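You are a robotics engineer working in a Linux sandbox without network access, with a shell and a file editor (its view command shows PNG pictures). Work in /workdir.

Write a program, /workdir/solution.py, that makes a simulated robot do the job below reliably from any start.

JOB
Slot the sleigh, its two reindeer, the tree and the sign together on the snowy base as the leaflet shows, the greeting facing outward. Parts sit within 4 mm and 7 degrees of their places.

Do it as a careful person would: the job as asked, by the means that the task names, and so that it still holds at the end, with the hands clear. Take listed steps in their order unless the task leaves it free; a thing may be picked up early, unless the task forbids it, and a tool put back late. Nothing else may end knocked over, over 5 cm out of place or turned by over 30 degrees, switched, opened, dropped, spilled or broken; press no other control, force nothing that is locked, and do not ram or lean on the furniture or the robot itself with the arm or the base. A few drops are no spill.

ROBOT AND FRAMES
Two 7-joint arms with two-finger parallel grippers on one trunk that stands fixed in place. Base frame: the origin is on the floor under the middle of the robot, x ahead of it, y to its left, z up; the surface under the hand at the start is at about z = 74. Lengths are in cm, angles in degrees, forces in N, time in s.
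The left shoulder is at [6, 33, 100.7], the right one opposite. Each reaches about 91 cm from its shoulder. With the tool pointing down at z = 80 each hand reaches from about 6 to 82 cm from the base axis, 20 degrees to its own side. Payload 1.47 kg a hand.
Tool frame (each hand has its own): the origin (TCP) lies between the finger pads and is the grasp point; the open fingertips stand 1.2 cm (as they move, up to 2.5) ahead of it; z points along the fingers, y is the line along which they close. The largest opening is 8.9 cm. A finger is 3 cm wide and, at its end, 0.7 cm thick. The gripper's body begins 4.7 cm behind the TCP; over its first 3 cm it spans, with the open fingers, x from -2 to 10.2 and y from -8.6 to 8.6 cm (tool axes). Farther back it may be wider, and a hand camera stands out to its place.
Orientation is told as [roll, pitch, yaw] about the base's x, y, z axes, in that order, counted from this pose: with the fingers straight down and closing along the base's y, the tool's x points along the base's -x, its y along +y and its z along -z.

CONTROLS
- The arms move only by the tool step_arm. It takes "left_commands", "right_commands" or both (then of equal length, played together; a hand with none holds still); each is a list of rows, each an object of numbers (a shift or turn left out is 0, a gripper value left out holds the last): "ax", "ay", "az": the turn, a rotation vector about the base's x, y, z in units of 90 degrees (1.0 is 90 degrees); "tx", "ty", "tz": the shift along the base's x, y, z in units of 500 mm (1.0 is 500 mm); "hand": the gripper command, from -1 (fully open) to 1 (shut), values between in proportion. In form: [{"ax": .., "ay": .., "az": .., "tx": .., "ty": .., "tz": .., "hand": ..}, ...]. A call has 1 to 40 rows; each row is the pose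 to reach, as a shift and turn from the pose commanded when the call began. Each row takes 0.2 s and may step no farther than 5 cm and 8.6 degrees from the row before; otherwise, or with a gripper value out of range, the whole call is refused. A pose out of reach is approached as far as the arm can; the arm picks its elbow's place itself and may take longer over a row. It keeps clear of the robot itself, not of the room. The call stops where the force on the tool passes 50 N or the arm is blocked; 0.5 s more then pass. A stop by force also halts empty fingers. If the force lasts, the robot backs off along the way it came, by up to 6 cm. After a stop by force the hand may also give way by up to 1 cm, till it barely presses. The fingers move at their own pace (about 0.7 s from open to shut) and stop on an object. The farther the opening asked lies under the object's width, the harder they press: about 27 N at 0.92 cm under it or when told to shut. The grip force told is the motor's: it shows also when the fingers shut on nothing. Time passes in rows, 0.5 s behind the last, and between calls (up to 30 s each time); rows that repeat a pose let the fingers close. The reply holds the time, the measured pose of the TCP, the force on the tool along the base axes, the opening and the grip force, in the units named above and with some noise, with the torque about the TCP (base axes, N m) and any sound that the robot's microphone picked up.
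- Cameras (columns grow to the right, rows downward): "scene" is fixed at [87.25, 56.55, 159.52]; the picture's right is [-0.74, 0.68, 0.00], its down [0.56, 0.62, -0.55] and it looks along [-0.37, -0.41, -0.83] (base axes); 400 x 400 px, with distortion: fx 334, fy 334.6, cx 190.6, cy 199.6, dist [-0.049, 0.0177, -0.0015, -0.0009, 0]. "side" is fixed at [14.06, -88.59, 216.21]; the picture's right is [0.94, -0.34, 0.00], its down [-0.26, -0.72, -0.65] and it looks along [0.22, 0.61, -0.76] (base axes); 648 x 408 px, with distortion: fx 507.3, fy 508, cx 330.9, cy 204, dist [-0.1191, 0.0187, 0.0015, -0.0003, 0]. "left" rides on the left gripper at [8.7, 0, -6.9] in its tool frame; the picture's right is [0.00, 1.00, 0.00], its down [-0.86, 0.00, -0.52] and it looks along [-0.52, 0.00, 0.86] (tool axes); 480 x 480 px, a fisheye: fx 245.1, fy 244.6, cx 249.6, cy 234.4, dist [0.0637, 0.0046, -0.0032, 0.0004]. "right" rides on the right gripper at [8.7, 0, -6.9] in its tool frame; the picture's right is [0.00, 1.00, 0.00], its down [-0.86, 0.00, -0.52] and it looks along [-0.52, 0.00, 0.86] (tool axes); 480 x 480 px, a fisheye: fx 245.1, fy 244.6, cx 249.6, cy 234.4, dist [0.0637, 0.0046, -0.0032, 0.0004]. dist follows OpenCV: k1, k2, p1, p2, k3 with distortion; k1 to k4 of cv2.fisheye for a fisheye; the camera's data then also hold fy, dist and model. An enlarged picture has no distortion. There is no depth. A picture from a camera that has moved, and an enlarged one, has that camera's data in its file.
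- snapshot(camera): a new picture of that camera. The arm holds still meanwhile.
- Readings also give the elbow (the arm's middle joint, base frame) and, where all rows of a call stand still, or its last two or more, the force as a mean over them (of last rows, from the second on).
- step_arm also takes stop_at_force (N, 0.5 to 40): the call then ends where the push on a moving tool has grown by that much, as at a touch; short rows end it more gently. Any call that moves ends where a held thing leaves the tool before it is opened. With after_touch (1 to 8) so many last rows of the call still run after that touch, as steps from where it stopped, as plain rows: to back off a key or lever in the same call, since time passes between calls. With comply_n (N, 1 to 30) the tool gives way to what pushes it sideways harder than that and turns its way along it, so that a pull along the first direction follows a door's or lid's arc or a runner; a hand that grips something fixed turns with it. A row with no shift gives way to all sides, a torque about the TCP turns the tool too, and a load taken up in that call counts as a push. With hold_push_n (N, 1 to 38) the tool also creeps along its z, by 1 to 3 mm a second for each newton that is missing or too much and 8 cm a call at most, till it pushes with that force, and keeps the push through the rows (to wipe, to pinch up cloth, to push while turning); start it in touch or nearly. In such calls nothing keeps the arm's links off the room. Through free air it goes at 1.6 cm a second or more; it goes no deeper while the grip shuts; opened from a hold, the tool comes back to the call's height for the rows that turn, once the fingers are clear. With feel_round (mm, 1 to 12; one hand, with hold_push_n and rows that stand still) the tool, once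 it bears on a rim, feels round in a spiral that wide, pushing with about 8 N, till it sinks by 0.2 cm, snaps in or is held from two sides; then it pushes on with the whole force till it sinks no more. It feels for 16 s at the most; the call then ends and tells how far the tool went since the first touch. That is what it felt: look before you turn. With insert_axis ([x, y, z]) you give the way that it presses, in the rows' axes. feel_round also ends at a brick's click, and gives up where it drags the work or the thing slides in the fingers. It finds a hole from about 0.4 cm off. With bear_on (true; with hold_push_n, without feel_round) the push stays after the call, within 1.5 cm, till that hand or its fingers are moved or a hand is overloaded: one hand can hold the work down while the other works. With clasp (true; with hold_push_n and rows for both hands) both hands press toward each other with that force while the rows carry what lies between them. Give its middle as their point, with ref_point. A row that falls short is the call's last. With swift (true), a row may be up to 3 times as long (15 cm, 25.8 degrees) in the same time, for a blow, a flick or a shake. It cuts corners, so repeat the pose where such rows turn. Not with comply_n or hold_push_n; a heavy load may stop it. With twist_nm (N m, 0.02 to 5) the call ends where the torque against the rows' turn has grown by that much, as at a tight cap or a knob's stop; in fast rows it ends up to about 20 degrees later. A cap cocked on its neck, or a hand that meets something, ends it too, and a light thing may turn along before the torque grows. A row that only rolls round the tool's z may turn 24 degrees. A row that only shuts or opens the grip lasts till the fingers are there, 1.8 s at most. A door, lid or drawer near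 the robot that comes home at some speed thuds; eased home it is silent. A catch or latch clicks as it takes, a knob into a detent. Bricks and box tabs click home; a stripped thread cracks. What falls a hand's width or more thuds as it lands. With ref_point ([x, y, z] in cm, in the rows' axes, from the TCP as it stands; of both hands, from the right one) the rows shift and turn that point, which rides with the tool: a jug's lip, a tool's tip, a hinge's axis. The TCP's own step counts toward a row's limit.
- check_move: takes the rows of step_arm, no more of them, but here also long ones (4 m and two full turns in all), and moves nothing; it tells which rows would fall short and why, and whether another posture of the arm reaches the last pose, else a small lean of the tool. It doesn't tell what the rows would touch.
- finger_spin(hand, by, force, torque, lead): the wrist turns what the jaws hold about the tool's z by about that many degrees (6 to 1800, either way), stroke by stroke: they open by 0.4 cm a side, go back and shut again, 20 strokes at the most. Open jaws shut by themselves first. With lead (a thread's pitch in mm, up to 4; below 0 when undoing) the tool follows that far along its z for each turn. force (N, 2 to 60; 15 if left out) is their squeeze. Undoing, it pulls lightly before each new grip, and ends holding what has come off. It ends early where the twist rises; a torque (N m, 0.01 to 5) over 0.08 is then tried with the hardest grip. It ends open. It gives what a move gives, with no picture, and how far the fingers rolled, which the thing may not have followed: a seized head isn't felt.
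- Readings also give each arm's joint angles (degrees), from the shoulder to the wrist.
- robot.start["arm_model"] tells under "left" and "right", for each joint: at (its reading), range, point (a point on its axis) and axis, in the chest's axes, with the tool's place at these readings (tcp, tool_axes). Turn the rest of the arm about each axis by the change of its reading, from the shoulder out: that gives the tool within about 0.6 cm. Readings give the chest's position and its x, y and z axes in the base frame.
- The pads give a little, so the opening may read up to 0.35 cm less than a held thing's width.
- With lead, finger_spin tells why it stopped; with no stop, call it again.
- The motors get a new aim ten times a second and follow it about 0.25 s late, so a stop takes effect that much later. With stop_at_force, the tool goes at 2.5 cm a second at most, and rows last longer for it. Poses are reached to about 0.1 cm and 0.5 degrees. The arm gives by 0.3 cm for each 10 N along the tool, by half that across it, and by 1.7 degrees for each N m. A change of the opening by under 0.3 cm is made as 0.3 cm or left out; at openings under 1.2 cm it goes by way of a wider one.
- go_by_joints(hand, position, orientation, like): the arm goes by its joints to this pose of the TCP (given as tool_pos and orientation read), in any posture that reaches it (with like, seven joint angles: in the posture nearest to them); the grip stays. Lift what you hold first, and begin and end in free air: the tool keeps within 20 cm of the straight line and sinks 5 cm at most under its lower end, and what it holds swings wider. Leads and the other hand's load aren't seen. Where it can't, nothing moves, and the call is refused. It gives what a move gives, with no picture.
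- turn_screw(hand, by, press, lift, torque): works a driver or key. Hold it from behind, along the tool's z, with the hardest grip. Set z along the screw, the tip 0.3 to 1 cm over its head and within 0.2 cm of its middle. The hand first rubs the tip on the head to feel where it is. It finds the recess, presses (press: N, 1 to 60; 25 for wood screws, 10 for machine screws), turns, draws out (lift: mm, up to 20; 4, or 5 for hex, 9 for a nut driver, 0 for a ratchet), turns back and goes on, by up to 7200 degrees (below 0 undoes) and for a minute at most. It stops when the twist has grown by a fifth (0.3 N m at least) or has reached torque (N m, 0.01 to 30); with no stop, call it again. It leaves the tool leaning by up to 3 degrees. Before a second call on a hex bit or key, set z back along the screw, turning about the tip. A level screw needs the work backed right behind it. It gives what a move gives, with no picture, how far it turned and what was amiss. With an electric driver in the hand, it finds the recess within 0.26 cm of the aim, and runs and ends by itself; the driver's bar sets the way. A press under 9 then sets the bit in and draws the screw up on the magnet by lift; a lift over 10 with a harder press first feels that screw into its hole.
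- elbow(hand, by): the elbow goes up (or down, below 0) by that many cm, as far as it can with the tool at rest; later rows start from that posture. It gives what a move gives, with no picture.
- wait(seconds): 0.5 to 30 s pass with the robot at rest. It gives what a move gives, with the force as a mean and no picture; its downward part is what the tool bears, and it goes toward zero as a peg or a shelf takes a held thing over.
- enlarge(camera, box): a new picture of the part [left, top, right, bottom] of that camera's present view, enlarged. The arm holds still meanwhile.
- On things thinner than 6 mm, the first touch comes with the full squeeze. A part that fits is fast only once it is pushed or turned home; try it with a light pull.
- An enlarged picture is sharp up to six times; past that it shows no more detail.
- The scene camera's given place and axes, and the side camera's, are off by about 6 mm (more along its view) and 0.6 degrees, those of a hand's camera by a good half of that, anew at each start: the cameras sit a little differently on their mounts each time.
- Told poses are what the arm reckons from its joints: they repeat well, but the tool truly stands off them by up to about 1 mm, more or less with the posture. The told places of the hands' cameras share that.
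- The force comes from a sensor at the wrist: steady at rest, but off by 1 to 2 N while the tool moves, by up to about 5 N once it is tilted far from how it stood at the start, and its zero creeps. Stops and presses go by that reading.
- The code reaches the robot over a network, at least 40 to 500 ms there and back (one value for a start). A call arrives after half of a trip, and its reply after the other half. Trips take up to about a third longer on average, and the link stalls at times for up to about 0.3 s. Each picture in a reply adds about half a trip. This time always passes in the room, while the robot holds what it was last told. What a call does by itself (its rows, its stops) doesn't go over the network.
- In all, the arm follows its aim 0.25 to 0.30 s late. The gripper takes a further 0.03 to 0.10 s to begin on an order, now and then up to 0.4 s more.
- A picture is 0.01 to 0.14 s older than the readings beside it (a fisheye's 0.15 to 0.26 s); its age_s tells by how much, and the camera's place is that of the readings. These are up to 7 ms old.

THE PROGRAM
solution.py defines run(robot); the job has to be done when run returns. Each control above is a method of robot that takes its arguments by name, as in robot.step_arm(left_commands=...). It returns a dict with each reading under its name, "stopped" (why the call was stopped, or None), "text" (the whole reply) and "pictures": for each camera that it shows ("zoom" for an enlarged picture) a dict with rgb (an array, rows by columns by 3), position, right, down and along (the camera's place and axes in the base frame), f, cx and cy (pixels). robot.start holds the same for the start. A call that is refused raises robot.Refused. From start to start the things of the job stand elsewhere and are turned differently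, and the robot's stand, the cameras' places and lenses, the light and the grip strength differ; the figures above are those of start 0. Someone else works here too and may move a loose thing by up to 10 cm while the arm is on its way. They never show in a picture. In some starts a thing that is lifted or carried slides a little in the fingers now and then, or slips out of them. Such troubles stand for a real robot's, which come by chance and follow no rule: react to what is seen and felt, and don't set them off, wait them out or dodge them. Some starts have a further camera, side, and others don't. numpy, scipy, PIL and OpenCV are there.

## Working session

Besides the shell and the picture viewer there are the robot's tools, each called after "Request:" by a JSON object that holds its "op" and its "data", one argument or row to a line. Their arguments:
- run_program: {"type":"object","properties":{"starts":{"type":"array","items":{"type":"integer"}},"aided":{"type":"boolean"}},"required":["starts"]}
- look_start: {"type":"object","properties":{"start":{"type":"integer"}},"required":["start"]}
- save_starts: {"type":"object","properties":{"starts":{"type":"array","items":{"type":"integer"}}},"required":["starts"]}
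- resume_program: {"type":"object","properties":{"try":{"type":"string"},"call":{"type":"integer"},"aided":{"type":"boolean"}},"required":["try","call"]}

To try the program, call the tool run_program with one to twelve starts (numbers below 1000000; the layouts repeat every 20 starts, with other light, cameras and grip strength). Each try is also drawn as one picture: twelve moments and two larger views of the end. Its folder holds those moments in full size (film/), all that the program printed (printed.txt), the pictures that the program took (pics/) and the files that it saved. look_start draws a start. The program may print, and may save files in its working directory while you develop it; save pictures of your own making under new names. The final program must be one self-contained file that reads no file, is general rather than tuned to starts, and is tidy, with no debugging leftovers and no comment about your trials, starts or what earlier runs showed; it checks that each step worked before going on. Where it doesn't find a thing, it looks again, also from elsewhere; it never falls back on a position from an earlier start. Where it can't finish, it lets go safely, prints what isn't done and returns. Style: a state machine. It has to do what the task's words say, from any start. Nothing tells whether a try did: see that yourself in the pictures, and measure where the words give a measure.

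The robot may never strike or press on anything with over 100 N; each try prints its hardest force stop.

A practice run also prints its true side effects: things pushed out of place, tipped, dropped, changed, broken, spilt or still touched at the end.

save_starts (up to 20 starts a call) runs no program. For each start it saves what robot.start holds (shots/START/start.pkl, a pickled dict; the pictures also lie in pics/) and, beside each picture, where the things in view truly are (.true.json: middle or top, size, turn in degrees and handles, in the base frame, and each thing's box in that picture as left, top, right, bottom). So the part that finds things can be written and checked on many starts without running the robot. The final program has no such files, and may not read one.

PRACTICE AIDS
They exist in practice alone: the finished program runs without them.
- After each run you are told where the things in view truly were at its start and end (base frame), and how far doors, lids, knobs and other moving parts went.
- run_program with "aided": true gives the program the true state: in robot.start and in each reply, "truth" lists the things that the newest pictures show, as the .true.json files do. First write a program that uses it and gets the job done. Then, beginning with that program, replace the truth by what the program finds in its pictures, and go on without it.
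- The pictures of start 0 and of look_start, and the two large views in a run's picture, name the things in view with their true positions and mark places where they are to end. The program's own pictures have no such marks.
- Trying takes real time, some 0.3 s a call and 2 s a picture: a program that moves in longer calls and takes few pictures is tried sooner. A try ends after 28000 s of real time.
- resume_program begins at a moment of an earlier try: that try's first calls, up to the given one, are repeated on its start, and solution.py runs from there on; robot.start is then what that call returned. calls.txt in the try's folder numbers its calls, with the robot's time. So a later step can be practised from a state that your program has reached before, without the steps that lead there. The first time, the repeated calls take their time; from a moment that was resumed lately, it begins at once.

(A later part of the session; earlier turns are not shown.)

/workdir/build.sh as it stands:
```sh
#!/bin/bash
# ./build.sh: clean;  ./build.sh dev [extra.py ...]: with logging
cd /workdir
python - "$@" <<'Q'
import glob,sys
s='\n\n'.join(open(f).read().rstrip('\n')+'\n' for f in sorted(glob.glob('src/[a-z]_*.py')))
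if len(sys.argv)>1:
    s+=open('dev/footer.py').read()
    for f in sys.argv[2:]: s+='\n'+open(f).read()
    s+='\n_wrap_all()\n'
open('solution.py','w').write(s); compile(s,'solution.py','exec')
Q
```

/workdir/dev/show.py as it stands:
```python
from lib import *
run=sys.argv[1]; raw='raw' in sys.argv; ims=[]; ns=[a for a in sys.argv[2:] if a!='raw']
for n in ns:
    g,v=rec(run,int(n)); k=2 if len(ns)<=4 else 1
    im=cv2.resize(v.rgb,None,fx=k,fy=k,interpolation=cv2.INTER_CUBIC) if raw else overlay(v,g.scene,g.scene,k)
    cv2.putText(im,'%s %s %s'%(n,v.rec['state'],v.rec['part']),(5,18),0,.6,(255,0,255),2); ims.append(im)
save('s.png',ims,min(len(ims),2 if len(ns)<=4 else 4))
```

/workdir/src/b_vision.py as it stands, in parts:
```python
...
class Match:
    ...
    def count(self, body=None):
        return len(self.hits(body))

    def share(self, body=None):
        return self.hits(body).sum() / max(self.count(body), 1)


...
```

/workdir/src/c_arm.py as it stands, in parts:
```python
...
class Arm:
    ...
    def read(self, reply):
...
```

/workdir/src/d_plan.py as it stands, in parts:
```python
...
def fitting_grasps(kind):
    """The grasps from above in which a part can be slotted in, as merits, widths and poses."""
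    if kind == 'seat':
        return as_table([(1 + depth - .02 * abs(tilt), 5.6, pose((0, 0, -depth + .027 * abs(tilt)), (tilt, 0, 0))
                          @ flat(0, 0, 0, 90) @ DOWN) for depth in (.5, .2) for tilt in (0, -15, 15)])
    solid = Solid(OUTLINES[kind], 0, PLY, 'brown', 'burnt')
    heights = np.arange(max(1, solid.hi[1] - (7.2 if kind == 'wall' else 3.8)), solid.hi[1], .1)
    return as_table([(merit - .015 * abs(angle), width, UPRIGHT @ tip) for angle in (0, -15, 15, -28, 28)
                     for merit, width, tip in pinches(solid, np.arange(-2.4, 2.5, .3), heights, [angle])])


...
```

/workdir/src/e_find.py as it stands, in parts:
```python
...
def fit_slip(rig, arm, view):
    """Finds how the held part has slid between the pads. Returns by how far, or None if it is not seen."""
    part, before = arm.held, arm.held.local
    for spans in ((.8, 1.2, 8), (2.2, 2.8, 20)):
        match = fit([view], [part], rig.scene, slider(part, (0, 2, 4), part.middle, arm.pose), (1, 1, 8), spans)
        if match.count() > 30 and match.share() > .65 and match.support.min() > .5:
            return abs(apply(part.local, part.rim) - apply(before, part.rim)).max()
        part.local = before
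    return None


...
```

View /workdir/tmp/s.png

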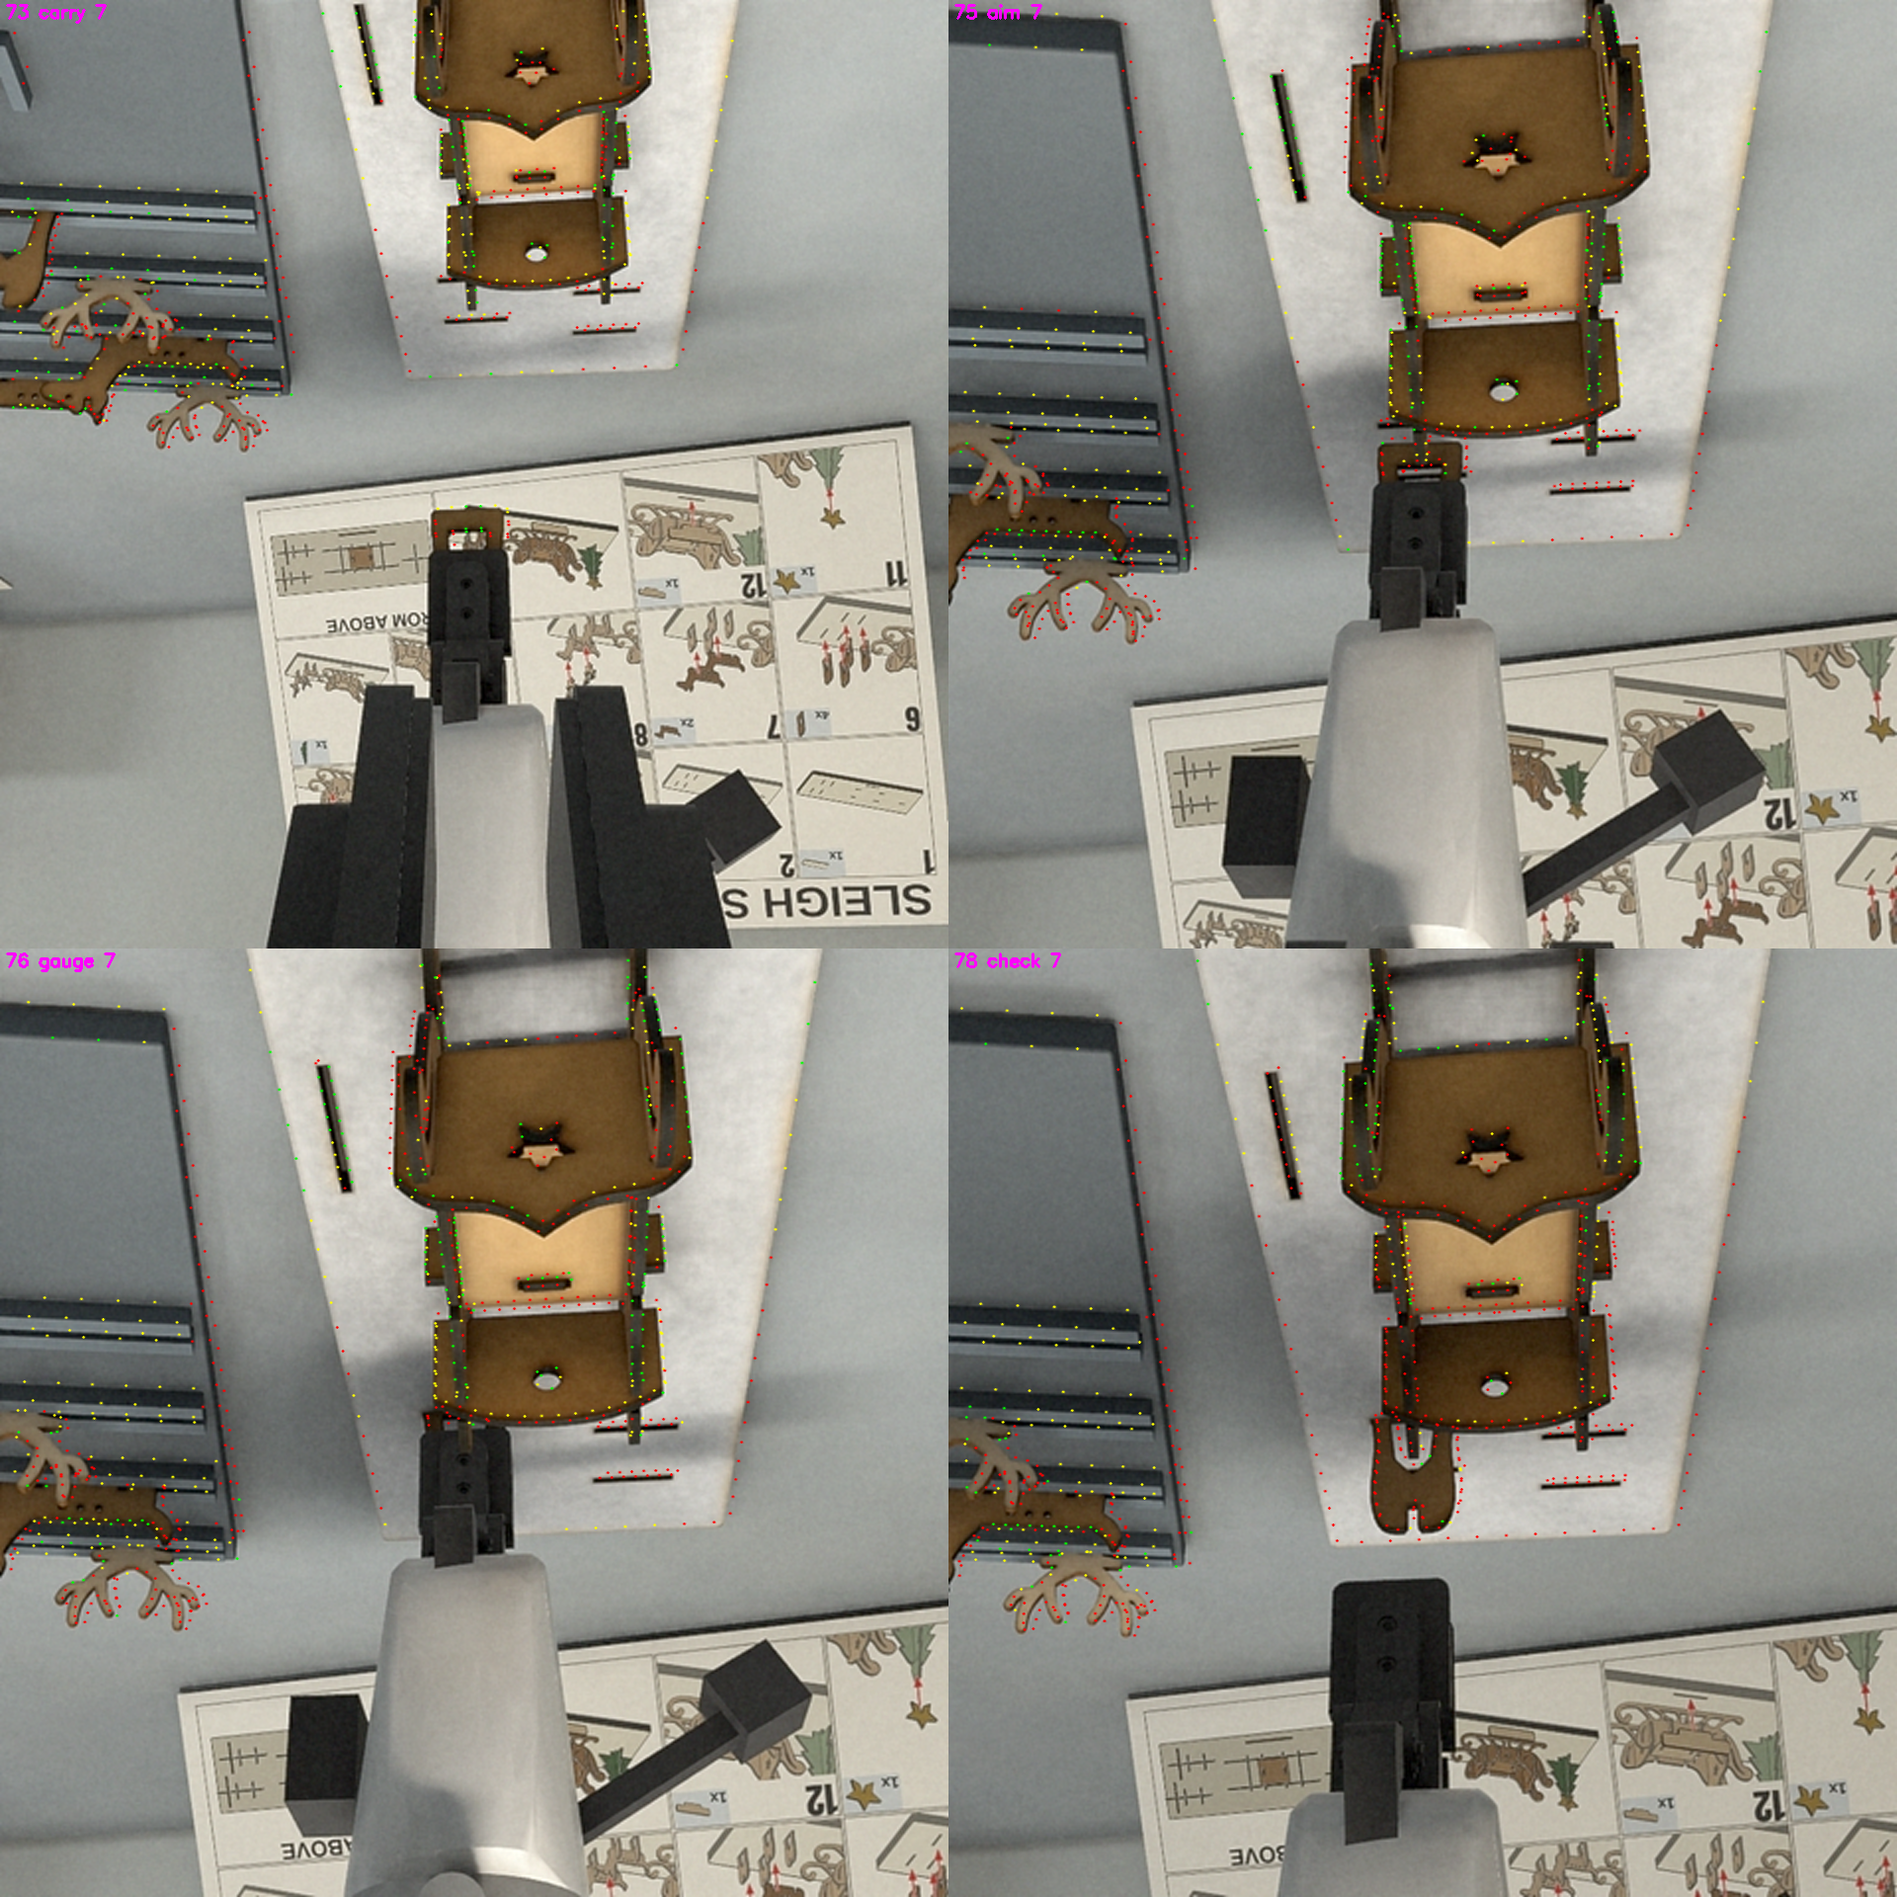

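```bash
cd /workdir; export PYTHONDONTWRITEBYTECODE=1; python - <<'Q'
import re
p='src/d_plan.py'; s=open(p).read()
s=s.replace("heights = np.arange(max(1, solid.hi[1] - (7.2 if kind == 'wall' else 3.8)), solid.hi[1], .1)","heights = np.arange(max(1, solid.hi[1] - {'wall': 7.2, 'leg': 2.9}.get(kind, 3.8)), solid.hi[1], .1)")
open(p,'w').write(s)
p='src/e_find.py'; s=open(p).read()
s=s.replace("""        if match.count() > 30 and match.share() > .65 and match.support.min() > .5:
            return abs(""","""        if match.count() > 30 and match.share() > .65 and match.support.min() > .5:
            if (abs(match.x) < 2 * match.spread + [.08, .08, .8]).all():
                part.local = before
            return abs(""")
open(p,'w').write(s)
Q
./build.sh dev
```

```text
(no output)
```

Request:
{"op": "run_program", "data": {
  "starts": [10,20,32,34],
  "aided": true
}}

```text
start 10: the program ran to its end; ended at 962 s after 446 calls; force stops 0; side effects: none; picture: runs/017_start10/film.png
truly, at the start (base frame, cm): snowy base middle [52.1, 11.0, 74.8], turned -147.0 degrees; sleigh wall middle [66.9, 41.6, 80.5], turned -111.0 degrees; seat bearer middle [52.5, 52.9, 76.5], turned -111.0 degrees; sleigh wall middle [71.0, 40.0, 80.5], turned -111.0 degrees; seat bearer middle [48.8, 43.6, 76.5], turned -111.0 degrees; sleigh backrest middle [60.6, 49.6, 78.1], turned -111.0 degrees; sleigh dashboard middle [57.0, 40.3, 77.3], turned -111.0 degrees; sleigh seat middle [53.2, -25.6, 76.3], turned -86.0 degrees; short tree half middle [64.7, 48.0, 79.6], turned -111.0 degrees; tall tree half middle [61.1, 38.7, 80.3], turned -111.0 degrees; tree star middle [52.2, 40.3, 77.2], turned -111.0 degrees; greeting sign middle [56.2, 50.3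, 76.8], turned -111.0 degrees; reindeer body middle [68.8, -20.9, 77.9], turned -86.0 degrees; reindeer leg piece middle [59.8, -18.1, 78.2], turned -86.0 degrees; reindeer leg piece middle [60.3, -25.1, 78.2], turned -86.0 degrees; antler piece middle [64.5, -21.8, 77.6], turned -86.0 degrees
truly, at the end (base frame, cm): snowy base middle [52.1, 11.0, 74.8], turned -147.0 degrees; sleigh wall middle [55.2, 10.0, 79.9], turned -147.0 degrees; seat bearer middle [55.8, 13.4, 78.9], turned 123.0 degrees; sleigh wall middle [52.5, 14.2, 79.9], turned -147.0 degrees; seat bearer middle [52.5, 11.3, 78.9], turned -57.0 degrees; sleigh backrest middle [58.4, 15.1, 82.1], turned 123.0 degrees; sleigh dashboard middle [50.1, 9.8, 80.6], turned -57.0 degrees; sleigh seat middle [54.2, 12.3, 79.8], turned 33.0 degrees; short tree half middle [65.6, 18.1, 79.0], turned -147.0 degrees; tall tree half middle [65.6, 18.1, 80.6], turned -57.0 degrees; tree star middle [65.6, 18.1, 85.3], turned -147.0 degrees; greeting sign middle [50.8, 17.0, 76.2], turned -147.0 degrees; reindeer body middle [39.4, 6.3, 81.1], turned -147.0 degrees; reindeer leg piece middle [41.5, 7.7, 77.6], turned -57.0 degrees; reindeer leg piece middle [38.8, 6.0, 77.6], turned -57.0 degrees; antler piece middle [37.3, 5.0, 84.3], turned -57.0 degrees
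Trouble: the bearer slipped out
All parts are in place.

start 20: the program ran to its end; ended at 1003 s after 447 calls; force stops 0; side effects: none; picture: runs/017_start20/film.png
truly, at the start (base frame, cm): snowy base middle [53.9, 12.2, 74.8], turned -1.0 degrees; sleigh wall middle [62.7, 43.4, 80.5], turned -96.0 degrees; seat bearer middle [45.7, 50.3, 76.5], turned -96.0 degrees; sleigh wall middle [67.1, 43.0, 80.5], turned -96.0 degrees; seat bearer middle [44.7, 40.4, 76.5], turned -96.0 degrees; sleigh backrest middle [54.4, 49.5, 78.1], turned -96.0 degrees; sleigh dashboard middle [53.4, 39.5, 77.3], turned -96.0 degrees; sleigh seat middle [41.2, -14.6, 76.3], turned -104.0 degrees; short tree half middle [58.8, 49.0, 79.6], turned -96.0 degrees; tall tree half middle [57.8, 39.1, 80.3], turned -96.0 degrees; tree star middle [48.9, 38.2, 77.2], turned -96.0 degrees; greeting sign middle [50.0, 48.9, 76.8], turned -96.0 degrees; reindeer body middle [57.5, -15.0, 77.9], turned -104.0 degrees; reindeer leg piece middle [49.7, -9.6, 78.2], turned -104.0 degrees; reindeer leg piece middle [48.0, -16.4, 78.2], turned -104.0 degrees; antler piece middle [53.0, -14.5, 77.6], turned -104.0 degrees
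truly, at the end (base frame, cm): snowy base middle [43.7, 6.4, 74.8], turned 1.0 degrees; sleigh wall middle [41.6, 8.9, 79.9], turned 0.0 degrees; seat bearer middle [39.3, 6.4, 78.9], turned -90.0 degrees; sleigh wall middle [41.7, 3.9, 79.9], turned 0.0 degrees; seat bearer middle [43.2, 6.4, 78.9], turned -90.0 degrees; sleigh backrest middle [36.2, 6.3, 82.1], turned -90.0 degrees; sleigh dashboard middle [46.0, 6.5, 80.6], turned -90.0 degrees; sleigh seat middle [41.3, 6.4, 79.8], turned 0.0 degrees; short tree half middle [28.5, 7.7, 79.0], turned -179.0 degrees; tall tree half middle [28.5, 7.7, 80.6], turned -90.0 degrees; tree star middle [28.5, 7.7, 85.3], turned -180.0 degrees; greeting sign middle [41.5, 0.7, 76.2], turned 0.0 degrees; reindeer body middle [57.0, 3.5, 81.1], turned 0.0 degrees; reindeer leg piece middle [54.4, 3.5, 77.6], turned -90.0 degrees; reindeer leg piece middle [57.6, 3.5, 77.6], turned -90.0 degrees; antler piece middle [59.3, 3.6, 84.3], turned -90.0 degrees
Trouble: the right arm did not get there
All parts are in place.

start 32: the program ran to its end; ended at 1401 s after 591 calls; force stops 0; side effects: none; picture: runs/017_start32/film.png
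truly, at the start (base frame, cm): snowy base middle [61.0, 14.2, 74.8], turned 96.0 degrees; sleigh wall middle [66.0, 48.5, 80.5], turned -80.0 degrees; seat bearer middle [47.8, 50.5, 76.5], turned -80.0 degrees; sleigh wall middle [70.3, 49.3, 80.5], turned -80.0 degrees; seat bearer middle [49.5, 40.6, 76.5], turned -80.0 degrees; sleigh backrest middle [56.4, 52.1, 78.1], turned -80.0 degrees; sleigh dashboard middle [58.2, 42.2, 77.3], turned -80.0 degrees; sleigh seat middle [56.3, -18.5, 76.3], turned -93.0 degrees; short tree half middle [60.8, 52.8, 79.6], turned -80.0 degrees; tall tree half middle [62.5, 43.0, 80.3], turned -80.0 degrees; tree star middle [54.2, 39.7, 77.2], turned -80.0 degrees; greeting sign middle [52.3, 50.3, 76.8], turned -80.0 degrees; reindeer body middle [72.4, -15.6, 77.9], turned -93.0 degrees; reindeer leg piece middle [63.7, -11.9, 78.2], turned -93.0 degrees; reindeer leg piece middle [63.4, -18.9, 78.2], turned -93.0 degrees; antler piece middle [67.9, -16.1, 77.6], turned -93.0 degrees
truly, at the end (base frame, cm): snowy base middle [41.9, 11.4, 74.8], turned 109.0 degrees; sleigh wall middle [40.2, 8.7, 79.9], turned 109.0 degrees; seat bearer middle [43.4, 7.3, 78.9], turned -161.0 degrees; sleigh wall middle [45.0, 10.3, 79.9], turned 109.0 degrees; seat bearer middle [42.0, 11.0, 78.9], turned -160.0 degrees; sleigh backrest middle [44.4, 4.4, 82.1], turned -161.0 degrees; sleigh dashboard middle [41.1, 13.7, 80.6], turned -160.0 degrees; sleigh seat middle [42.7, 9.2, 79.8], turned -71.0 degrees; short tree half middle [45.7, -3.4, 79.0], turned -71.0 degrees; tall tree half middle [45.7, -3.4, 80.6], turned -160.0 degrees; tree star middle [45.7, -3.4, 85.3], turned -70.0 degrees; greeting sign middle [48.0, 11.3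, 76.2], turned 110.0 degrees; reindeer body middle [40.3, 24.9, 81.1], turned 110.0 degrees; reindeer leg piece middle [41.2, 22.5, 77.6], turned 20.0 degrees; reindeer leg piece middle [40.1, 25.5, 77.6], turned 20.0 degrees; antler piece middle [39.5, 27.2, 84.3], turned 20.0 degrees
Trouble: the leg slipped out
Trouble: the leg slipped out
Trouble: the body slipped out
Trouble: row 1 steps farther than a row can; nothing moved
All parts are in place.

start 34: the program ran to its end; ended at 7689 s after 2658 calls; force stops 0; side effects: none; picture: runs/017_start34/film.png
truly, at the start (base frame, cm): snowy base middle [55.4, -6.2, 74.8], turned 147.0 degrees; sleigh wall middle [63.7, 27.3, 80.5], turned -90.0 degrees; seat bearer middle [46.0, 32.4, 76.5], turned -90.0 degrees; sleigh wall middle [68.1, 27.3, 80.5], turned -90.0 degrees; seat bearer middle [46.1, 22.4, 76.5], turned -90.0 degrees; sleigh backrest middle [54.8, 32.4, 78.1], turned -90.0 degrees; sleigh dashboard middle [54.9, 22.4, 77.3], turned -90.0 degrees; sleigh seat middle [56.2, -39.5, 76.3], turned -89.0 degrees; short tree half middle [59.2, 32.5, 79.6], turned -90.0 degrees; tall tree half middle [59.3, 22.5, 80.3], turned -90.0 degrees; tree star middle [50.5, 20.6, 77.2], turned -90.0 degrees; greeting sign middle [50.4, 31.4, 76.8], turned -90.0 degrees; reindeer body middle [72.0, -35.4, 77.9], turned -89.0 degrees; reindeer leg piece middle [63.1, -32.3, 78.2], turned -89.0 degrees; reindeer leg piece middle [63.3, -39.3, 78.2], turned -89.0 degrees; antler piece middle [67.6, -36.2, 77.6], turned -89.0 degrees
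truly, at the end (base frame, cm): snowy base middle [50.5, -1.9, 74.8], turned 145.0 degrees; sleigh wall middle [45.4, -7.6, 75.8], turned 144.0 degrees; seat bearer middle [45.9, 32.4, 76.5], turned -89.0 degrees; sleigh wall middle [31.0, 31.8, 74.1], turned 163.0 degrees; seat bearer middle [46.0, 22.4, 76.5], turned -89.0 degrees; sleigh backrest middle [54.7, 32.4, 78.1], turned -89.0 degrees; sleigh dashboard middle [54.8, 22.5, 77.3], turned -89.0 degrees; sleigh seat middle [55.7, -39.3, 76.3], turned -89.0 degrees; short tree half middle [62.3, -11.6, 79.0], turned 145.0 degrees; tall tree half middle [29.0, -33.3, 79.0], turned 153.0 degrees; tree star middle [50.4, 20.6, 77.2], turned -89.0 degrees; greeting sign middle [51.8, -2.8, 76.0], turned 69.0 degrees; reindeer body middle [71.5, -35.4, 77.9], turned -89.0 degrees; reindeer leg piece middle [33.6, 34.6, 74.3], turned -141.0 degrees; reindeer leg piece middle [25.7, 26.4, 74.3], turned 91.0 degrees; antler piece middle [67.1, -36.2, 77.6], turned -89.0 degrees
base is not to be seen
Trouble: the base is not to be seen
Trouble: the base is not to be seen
Trouble: the base is not to be seen
Trouble: the base is not to be seen
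Trouble: the base is not to be seen
Trouble: the base is not to be seen
Trouble: the base is not to be seen
Trouble: the base is not to be seen
Trouble: the base is not to be seen
Trouble: the base is not to be seen
Trouble: the leg slipped out
Trouble: the base is not to be seen
Trouble: the base is not to be seen
Trouble: the base is not to be seen
Trouble: the base is not to be seen
Trouble: the base is not to be seen
Trouble: the leg slipped out
Trouble: the base is not to be seen
Trouble: the base is not to be seen
Trouble: the base is not to be seen
Trouble: the base is not to be seen
Trouble: the base is not to be seen
Trouble: the base is not to be seen
Trouble: the base is not to be seen
Trouble: the base is not to be seen
Trouble: the base is not to be seen
Trouble: the base is not to be seen
Trouble: the base is not to be seen
Trouble: the base is not to be seen
Trouble: the leg slipped out
Trouble: the left arm did not get there
Trouble: the left arm did not get there
Trouble: the left arm did not get there
Trouble: the left arm did not get there
Trouble: the left arm did not get there
Trouble: the left arm did not get there
Trouble: the left arm did not get there
Trouble: the left arm did not get there
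Trouble: the left arm did not get there
Trouble: the base is not to be seen
Trouble: the base is not to be seen
Trouble: the base is not to be seen
Trouble: the base is not to be seen
Trouble: the base is not to be seen
Trouble: the base is not to be seen
Trouble: the base is not to be seen
Trouble: the base is not to be seen
Trouble: the base is not to be seen
Trouble: the base is not to be seen
Trouble: the base is not to be seen
Trouble: the tall tree slipped out
Trouble: the base is not to be seen
Trouble: the tall tree slipped out
Trouble: the base is not to be seen
Trouble: the base is not to be seen
Trouble: the tall tree slipped out
Trouble: the base is not to be seen
Trouble: the base is not to be seen
Trouble: the base is not to be seen
Trouble: the base is not to be seen
Trouble: the base is not to be seen
Trouble: the base is not to be seen
Trouble: the base is not to be seen
Trouble: the base is not to be seen
Trouble: the sign slipped out
Not done: wall, leg, leg, leg, tall tree, sign, leg, bearer, bearer, seat, backrest, dashboard, body, body, antlers, antlers, star
```

```bash
cd /workdir; export PYTHONDONTWRITEBYTECODE=1; python dev/sum.py 017 | cut -c1-2500
```

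```text
017_start10  | : stretch  survey  calibrate  calibrate . | wall1:agcm(-0.01 0.51 -0.1 s0.97)iurk. | beare3:agc<TROUBLE the bearer slipped out> seek {[47.71 34.09 74.15] slope 0 on None}{left w 6.60 relay tilt 0}agc meet  hand_over cmiurk... | leg7:agc(-0.03 -0.08 -2.8 s0.63)(-0.03 -0.08 -2.8 s0.63)miurk | leg8:agc(-0.00 -0.05 -3.0 s0.63)(-0.00 -0.05 -3.0 s0.64)miurk. | leg10:agc(-0.03 -0.09 -2.9 s0.56)(-0.03 -0.09 -2.9 s0.56)miurk... | antle14:agc(-0.21 -0.01 -2.0 s0.38)(-0.24 0.10 -5.7 s0.37)miurk. | tall 16:agcmiu(-0.04 0.50 -0.2 s0.97)iurk.. | : inspect [seat 0.01 -0.15 -0.17 3.3 -3.5 1.6 s0.93][leg 0.07 -0.00 -0.22 0.8 0.6 -0.4 s0.94] restore  finish  

017_start20  | : stretch  survey  calibrate  calibrate . | wall1: draw_base agcmiurk.. | seat4:agc(-0.03 0.06 3.7 s0.92)m(0.03 -0.13 -3.4 s0.82)iurk | backr5:agcmiu(-0.06 0.02 -0.3 s0.63)(-0.06 0.03 -0.4 s0.64)rk. | leg7:agcmiu(0.08 0.03 -2.6 s0.96)rk | leg8:agcmiu(-0.06 0.29 1.6 s1.00)(-0.06 0.29 1.6 s1.00)rk.. | body11:agc(-0.04 0.22 3.8 s0.98)miurk.... | tall 16:a<TROUBLE the right arm did not get there> recover agcmiuFiurk. | sign18:agcm(0.09 -0.11 -0.3 s0.63)(0.09 -0.11 -0.3 s0.63)iuFiu(-0.08 -0.13 0.2 s0.60)(-0.08 -0.13 0.2 s0.61)rk | : inspect [star 0.21 -0.06 -0.15 -0.9 0.5 -0.0 s0.72] restore  finish  

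017_start32  | : stretch  survey  calibrate  calibrate . | wall1: draw_base  draw_base agcmiurk..... | leg7:agc<TROUBLE the leg slipped out> seek {[40.02 25.81 75.72] slope 0 on base}{right w 3.00 relay tilt 0}agc meet  hand_over cmiurk. | leg9:agc<TROUBLE the leg slipped out> seek {[33.66 26.57 75.7 ] slope 0 on base}{right w 3.00 relay tilt 0}agc meet  hand_over c(-0.01 0.27 -0.1 s0.99)miurk. | body11:agc{side 0.01}m{side 0.00}iu{side 0.01}rk{side 0.01} | body12: draw_rack agc<TROUBLE the body slipped out> seek {[ 75.22 -23.07 77.9 ] slope 89 on right rack}{right w 0.30 direct tilt 0}agc(0.06 0.38 4.4 s0.98)miurk. | antle14: draw_rack <REFUSED step_arm row 1 steps farther than a row can; ><TROUBLE row 1 steps farther than a row can; nothing m> recover  draw_rack agcmiurk | short15:agc(-0.03 0.28 0.0 s0.97)miuFiu(-0.27 -0.06 2.9 s0.84)iurk | tall 16:agcmiuFiurk | star17:agc(0.21 0.75 0.1 s1.00)miurk | sign18:agcm(-0.02 -0.07 0.1 s0.61)(-0.02 -0.07 0.1 s0.61)iurk | : inspect [seat -0.03 -0.22 0.04 -4.2 2.2 0.3 s0.93] restore  restore  finish  

017_start34  | : stretch  survey  calibrate  calibrate  | wall0:agc(0.05 0.42 0.0 s0.96)miurk | wall1: draw_base  draw_base <TROUBLE the base is not to be seen> recover  draw_base <TROUBLE the base is not to be seen> recover agc<TROUBLE the base is not to be seen> recover c<TROUBLE the base is not to be seen> recover c<TROUBLE the base is not to be seen> recover c<TROUBLE the base is not to be seen> recover c<TROUBLE the base is not to be seen> recover c<TROUBLE the base is not to be seen> recover c<TROUBLE the base is not to be seen> recover c<TROUBLE the base is not to be seen> recover c<TROUBLE the base is not to be seen> recover c<TROUBLE the base is not to be seen> recover c<TROUBLE the base is not to be seen> recover c<TROUBLE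 the base is not to be seen> recover c<TROUBLE the base is not to be seen> recover c<TROUBLE the base is not to be seen> recover c<TROUBLE the base is not to be seen> recover c<TROUBLE the base is not to be seen> recover c<TROUBLE the base is not to be seen> recover c<TROUBLE the base is not to be seen> recover c<TROUBLE the base is not to be seen> give_up  put_down  | leg7: draw_base <TROUBLE the base is not to be seen> recover  draw_base <TROUBLE the base is not to be seen> recover  draw_base <TROUBLE the base is not to be seen> recover agc<TROUBLE the base is not to be seen> recover c<TROUBLE the leg slipped out> seek {[40.39 3.35 75.75] slope 0 on base}{right w 3.00 relay tilt 0}agc meet  hand_over c<TROUBLE the base is not to be seen> recover c<TROUBLE the base is not to be seen> recover c<TROUBLE the base is not to be seen> recover c<TROUBLE the base is not to be seen> recover c<TROUBLE the leg slipped out> seek {[55.37 11.24 74.15] slope 0 on None}{right w 3.00 relay tilt 0}agc meet  hand_over c<TROUBLE the base is not to be seen> recover c<TROUBLE the leg slipped out> seek  give_up  | leg8: draw_base <TROUBLE the base is not to be seen> recover  draw_base <TROUBLE the base is not to be seen> recover  draw_base <TROUBLE the base is not to be seen> recover agc<TROUBLE the leg slipped out> seek {[43.87 6.11 75.75] slope 0 on base}{left w 3.00 relay tilt 0}agc meet  hand_over c<TROUBLE the base is not to be seen> recover c<TROUBLE the base is not to be seen> recover c<TROUBLE the leg slipped out> seek {[ 38.03 -42.37 74.15] slope 0 on None}{right w 3.00 relay tilt 0}agc meet <TROUBLE the leg slipped out> seek {[ 69.13 -26.09 74.15] slope 0 on None}{right w 3.00 relay tilt 0}agc meet  hand_over c<TROUBLE the base is not to be
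```

```bash
cd /workdir; grep -n "DRAW_BASE" -m1 -B8 -A62 runs/017_start34/log.txt | cut -c1-230; ls -la --time-style=full-iso runs/017_start*/v001.pkl runs/017_start*/film.png
```

```text
97- 121.3    left 1  [56.26 -9.71 80.76] tilt 0 j [ 12  58  48  72 -43  68  27] r6 w 1.3 F [-0.1  0.4  0. ]  
98- 124.4    left 11  [60.09 -3.91 90.16] tilt 0 j [  4  52  52  68 -40  78  20] r0 w 1.3 F [-0.6  0.3 -0.3]  
99- 124.4 CHECK ('wall', 0) #48
100- 124.4    fit refit [19] base x [-0.    0.07 -0.03  0.07] sp [0.01 0.   0.01 0.03] share 0.97 1394 sup [0.97 0.97 0.98 0.99]
101- 124.4    fit side_view [20] base x [-0.11  0.05 -0.05  0.18  0.02  0.23] sp [0.04 0.03 0.02 0.04 0.06 0.02] share 0.98 1488 sup [0.97 0.99 0.99 0.99 0.97 0.98]
102- 124.4    fit sits_right [19, 20] wall x [ 0.    0.   -0.01  0.16 -0.01 -0.  ] sp [0.   0.   0.   0.06 0.03 0.03] share 0.97 2066 sup [0.97 0.97 0.98 0.97 0.98 0.98]
103- 124.4    TRUE wall [0.  0.  0.1] [55.6, -9.4, 79.9] 147.0 89 [74.8, 85.1] model 74.6 84.9
104- 124.4 CHOOSE ('wall', 0) #50
105: 124.4 DRAW_BASE ('wall', 1) #50
106- 134.5    left 23  [ 33.98  50.01 101.  ] tilt 0 j [-66 -34  28 137  16  74  43] r58 w 1.3 F [-0.1  0.4 -0.4]  
107- 140.8    right 27  [ 48.58 -19.83  96.23] tilt 14 j [-38 -16  48 131  29  54 -44] r-31 w 1.33 F [0.3 0.  0.3]  
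108- 145.7    right 20  [ 51.7  -12.31  91.02] tilt 0 j [ -29   17   57  115  -16   57 -110] r-122 w 1.33 F [ 0.   0.1 -0.1]  
109- 145.7    fit refit [21] base x [-0.03 -0.09  0.01  0.17] sp [0.   0.   0.01 0.03] share 0.93 1235 sup [0.98 0.92 0.97 0.96]
110- 148.5    right 7  [54.2  -8.45 85.45] tilt 0 j [ -16   30   49  108  -28   55 -101] r-120 w 1.33 F [0.3 0.  0. ]  
111- 153.0    right 18 {'stop_at_force': 5} [54.21 -8.4  80.31] tilt 0 j [-13  35  45 109 -32  49 -98] r-120 w 1.33 F [-0.1 -0.1  0. ]  
112- 154.3    right 1  [54.22 -8.41 80.26] tilt 0 j [-13  35  45 109 -33  49 -98] r-119 w 0.29 F [ 0.1 -0.3  0.1]  
113- 161.0    right 29 {'stop_at_force': 20} [45.37 -0.95 80.55] tilt 0 j [ -8  30  50 118 -32  46 -85] r-107 w 0.29 F [ 2.1 -1.8  5.4]  
114- 162.7    right 1  [45.39 -0.93 80.55] tilt 0 j [ -7  30  50 118 -32  46 -85] r-107 w 1.3 F [ 0.3 -0.1  0.1]  
115- 165.8    right 11  [41.29 -6.81 90.15] tilt 0 j [ -30   -3   66  130    3   52 -112] r-110 w 1.3 F [0.4 0.  0. ]  
116- 165.8    fit refit [22] base x [ 0.24  0.26  0.05 -1.49] sp [0.01 0.01 0.02 0.06] share 0.12 1444 sup [0.1  0.11 0.18 0.21]
117- 165.8    fit refit [22] base x [-1.83  0.32  0.06 -1.5 ] sp [0.01 0.01 0.02 0.04] share 0.22 1335 sup [0.29 0.18 0.27 0.36]
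118- 168.3    right 4  [41.26 -6.82 96.98] tilt 0 j [ -29  -13   62  122   12   64 -120] r-110 w 1.3 F [0.1 0.  0. ]  
119- 168.3    fit search [23] base x [ 0.07 -0.07  1.39] sp [0.01 0.01 0.06] share 0.49 1147 sup [0.7  0.35 0.62]
120- 168.3    fit search [23] base x [-0.1   0.2  -1.24] sp [0.02 0.02 0.2 ] share 0.12 1337 sup [0.08 0.12 0.06]
121- 168.3    fit search [23] base x [ 0.31 -0.11  1.35] sp [0.03 0.02 0.11] share 0.24 820 sup [0.1  0.29 0.43]
122- 168.3    fit search [23] base x [ 0.04 -0.03  0.86] sp [0.04 0.02 0.15] share 0.11 1250 sup [0.1  0.08 0.09]
123- 176.1    right 27  [46.65 -1.63 96.53] tilt 0 j [-74 -36  96 105  37  75  23] r49 w 1.3 F [ 0.1  0.  -0.2]  
124- 178.6    right 8  [47.98 -0.34 96.49] tilt 0 j [-78 -44  94 100  45  80  58] r87 w 1.3 F [ 0.3 -0.2  0.3]  
125- 178.6    fit search [24] base x [ 0.16 -0.04 -1.5 ] sp [0.02 0.01 0.05] share 0.67 883 sup [1.   0.46 0.52]
126- 178.6    fit search [24] base x [ 0.03  0.06 -1.42] sp [0.03 0.01 0.09] share 0.30 726 sup [0.12 0.33 0.44]
127- 178.6    fit search [24] base x [0.14 0.15 0.9 ] sp [0.04 0.02 0.17] share 0.06 1465 sup [0.03 0.04 0.05]
128- 178.6    fit search [24] base x [ 0.09 -0.15 -1.52] sp [0.05 0.01 0.09] share 0.27 854 sup [0.07 0.34 0.46]
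129- 178.6    cpu 5 s
130- 178.6 slabs [array([ 50.64,  -1.88,  75.6 , 145.18]), array([ 57.05,  27.44,  75.34, -89.59]), array([ 65.85, -39.57,  75.3 , -88.75])] 20.0
131- 178.6 CHOOSE ('wall', 1) #66
132- 178.6 DRAW_BASE ('wall', 1) #66
133- 189.6    right 27  [47.03 -6.28 91.36] tilt 0 j [-86 -16 114 117  17  58 -87] r-74 w 1.3 F [ 0.3 -0.4  0.2]  
134- 192.1    right 8  [46.86 -7.83 90.11] tilt 0 j [ -91  -12  120  120   13   54 -123] r-113 w 1.3 F [ 0.3 -0.3  0.1]  
135- 192.1    fit refit [25] base x [ 0.09  0.04 -0.02  0.04] sp [0.01 0.01 0.02 0.03] share 0.42 1161 sup [0.76 0.3  0.66 0.65]
136- 192.1    fit refit [25] base x [ 0.09  0.04 -0.02  0.04] sp [0.01 0.01 0.02 0.03] share 0.42 1161 sup [0.76 0.3  0.66 0.65]
137- 195.0    right 6  [ 46.84  -7.83 100.97] tilt 0 j [ -83   -1  114  109    1   70 -114] r-113 w 1.3 F [-0.1  0.  -0.1]  
138- 199.5    right go_by_joints  [ 34.   -50.   100.95] tilt 0 j [-29 -29  -2 137  -1  72  59] r58 w 1.3 F [ 0.1 -0.2  0.1]  
139- 205.6    right 26  [ 42.42 -22.36  98.41] tilt 0 j [ 16 -18   1 132   0  66 -48] r-47 w 1.3 F [-0.2 -0.1  0.2]  
140- 209.4    right 15  [46.84 -7.77 96.98] tilt 0 j [  27    2    5  114    0   64 -113] r-113 w 1.3 F [-0.4 -0.1  0.1]  
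141- 209.4    fit search [26] base x [-0.07  0.12 -0.15] sp [0.01 0.01 0.05] share 0.52 1114 sup [0.8  0.34 0.66]
142- 209.4    fit search [26] base x [ 0.18  0.06 -0.03] sp [0.03 0.01 0.08] share 0.25 885 sup [0.08 0.29 0.43]
143- 209.4    fit search [26] base x [-0.13  0.02 -0.66] sp [0.03 0.02 0.15] share 0.10 1316 sup [0.1  0.06 0.07]
144- 209.4    fit search [26] base x [-0.69 -0.1  -0.17] sp [0.01 0.01 0.06] share 0.27 1152 sup [0.34 0.2  0.4 ]
145- 217.2    right 26  [50.84 -4.63 96.68] tilt 0 j [ 33  12  -1 102   0  66  42] r42 w 1.3 F [-0.1 -0.1  0.3]  
146- 219.8    right 9  [51.86 -3.71 96.57] tilt 0 j [36 14 -4 99  1 67 87] r87 w 1.3 F [-0.1 -0.2 -0.2]  
147- 219.8    fit search [27] base x [-0.11  0.06 -0.04] sp [0.01 0.01 0.05] share 0.58 874 sup [0.96 0.32 0.53]
148- 219.8    fit search [27] base x [0.45 0.15 0.07] sp [0.05 0.01 0.09] share 0.20 928 sup [0.1  0.15 0.17]
149- 219.8    fit search [27] base x [0.05 0.1  0.08] sp [0.04 0.01 0.11] share 0.22 781 sup [0.12 0.2  0.28]
150- 219.8    fit search [27] base x [-0.12  0.13 -2.75] sp [0.03 0.03 0.25] share 0.11 1188 sup [0.09 0.09 0.05]
151- 227.7    right 27  [49.59 -0.51 96.58] tilt 0 j [ 27  14  11 100  -3  66 -65] r-66 w 1.3 F [ 0.  -0.1  0.1]  
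152- 229.6    right 5  [49.33 -0.04 96.59] tilt 0 j [ 26  14  13  99  -4  66 -85] r-87 w 1.3 F [ 0.2 -0.1  0. ]  
153- 229.6    fit search [28] base x [-0.06  0.1  -0.09] sp [0.01 0.01 0.05] share 0.53 1258 sup [0.74 0.43 0.58]
154- 229.6    fit search [28] base x [-0.33  0.01 -0.71] sp [0.03 0.02 0.12] share 0.11 1008 sup [0.09 0.08 0.08]
155- 229.6    fit search [28] base x [0.22 0.04 0.01] sp [0.03 0.01 0.08] share 0.25 901 sup [0.13 0.31 0.47]
156- 229.6    fit search [28] base x [-0.75  0.16 -3.54] sp [0.02 0.02 0.14] share 0.14 857 sup [0.34 0.08 0.09]
157- 236.2    right 21  [52.82 -1.31 96.58] tilt 0 j [33 18  1 94  0 68 20] r19 w 1.3 F [ 0.1 -0.2  0.2]  
158- 236.2    fit search [29] base x [-0.14  0.03  1.23] sp [0.01 0.01 0.05] share 0.47 1514 sup [0.35 0.42 0.53]
159- 236.2    fit search [29] base x [0.2  0.05 1.26] sp [0.02 0.01 0.08] share 0.23 1327 sup [0.1  0.22 0.23]
160- 236.2    fit search [29] base x [-0.22  0.05  1.21] sp [0.02 0.01 0.06] share 0.21 1295 sup [0.14 0.18 0.36]
161- 236.2    fit search [29] base x [ 0.13  0.05 -1.68] sp [0.03 0.01 0.09] share 0.16 1519 sup [0.07 0.17 0.16]
162- 236.2 TROUBLE the base is not to be seen
163- 236.2    cpu 8 s
164- 236.2 slabs [array([ 50.64,  -1.88,  75.6 , 145.18]), array([ 57.05,  27.44,  75.34, -89.59]), array([ 65.85, -39.57,  75.3 , -88.75])] 20.0
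165- 236.2 RECOVER ('wall', 1) #82
166- 241.1    left go_by_joints  [ 34.01  50.01 100.96] tilt 0 j [-29 -29  -2 137  -1  72  60] r58 w 1.3 F [-0.5  0.5  0. ]  
167- 242.5    right 3  [ 52.81  -1.27 101.04] tilt 0 j [33 17  1 88  0 75 20] r19 w 1.3 F [ 0.   0.3 -0.6]  
-rw-r--r-- 1 agent agent 1166600 1970-01-01 00:00:00.000000000 +0000 runs/017_start10/film.png
-rw-r--r-- 1 agent agent  331255 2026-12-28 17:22:23.746833338 +0000 runs/017_start10/v001.pkl
-rw-r--r-- 1 agent agent 1112699 1970-01-01 00:00:00.000000000 +0000 runs/017_start20/film.png
-rw-r--r-- 1 agent agent  317394 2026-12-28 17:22:20.930171341 +0000 runs/017_start20/v001.pkl
-rw-r--r-- 1 agent agent 1193118 1970-01-01 00:00:00.000000000 +0000 runs/017_start32/film.png
-rw-r--r-- 1 agent agent  366890 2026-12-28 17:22:23.505928409 +0000 runs/017_start32/v001.pkl
-rw-r--r-- 1 agent agent 1121616 1970-01-01 00:00:00.000000000 +0000 runs/017_start34/film.png
-rw-r--r-- 1 agent agent  314364 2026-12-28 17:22:21.607758151 +0000 runs/017_start34/v001.pkl
```

```bash
cd /workdir/dev; export PYTHONDONTWRITEBYTECODE=1; python show.py 017_start34 21 22 24 25 && python - <<'Q'
import cv2
a=cv2.imread('/workdir/tmp/s.png'); cv2.imwrite('/workdir/tmp/s.png',cv2.resize(a,None,fx=.65,fy=.65,interpolation=cv2.INTER_AREA))
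Q
ls -lat --time-style=full-iso ../runs/017_start34/*.pkl | head -2; ls -lat --time-style=full-iso ../runs/017_start32/*.pkl | head -1;ls -lat --time-style=full-iso ../runs/017_start10/*.pkl | head -1
```

```text
-rw-r--r-- 1 agent agent 185224 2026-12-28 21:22:03.513141197 +0000 ../runs/017_start34/states.pkl
-rw-r--r-- 1 agent agent 303990 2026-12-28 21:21:58.853348714 +0000 ../runs/017_start34/v827.pkl
-rw-r--r-- 1 agent agent 335852 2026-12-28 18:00:19.282822036 +0000 ../runs/017_start32/v205.pkl
-rw-r--r-- 1 agent agent  76757 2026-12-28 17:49:48.871708532 +0000 ../runs/017_start10/states.pkl
```

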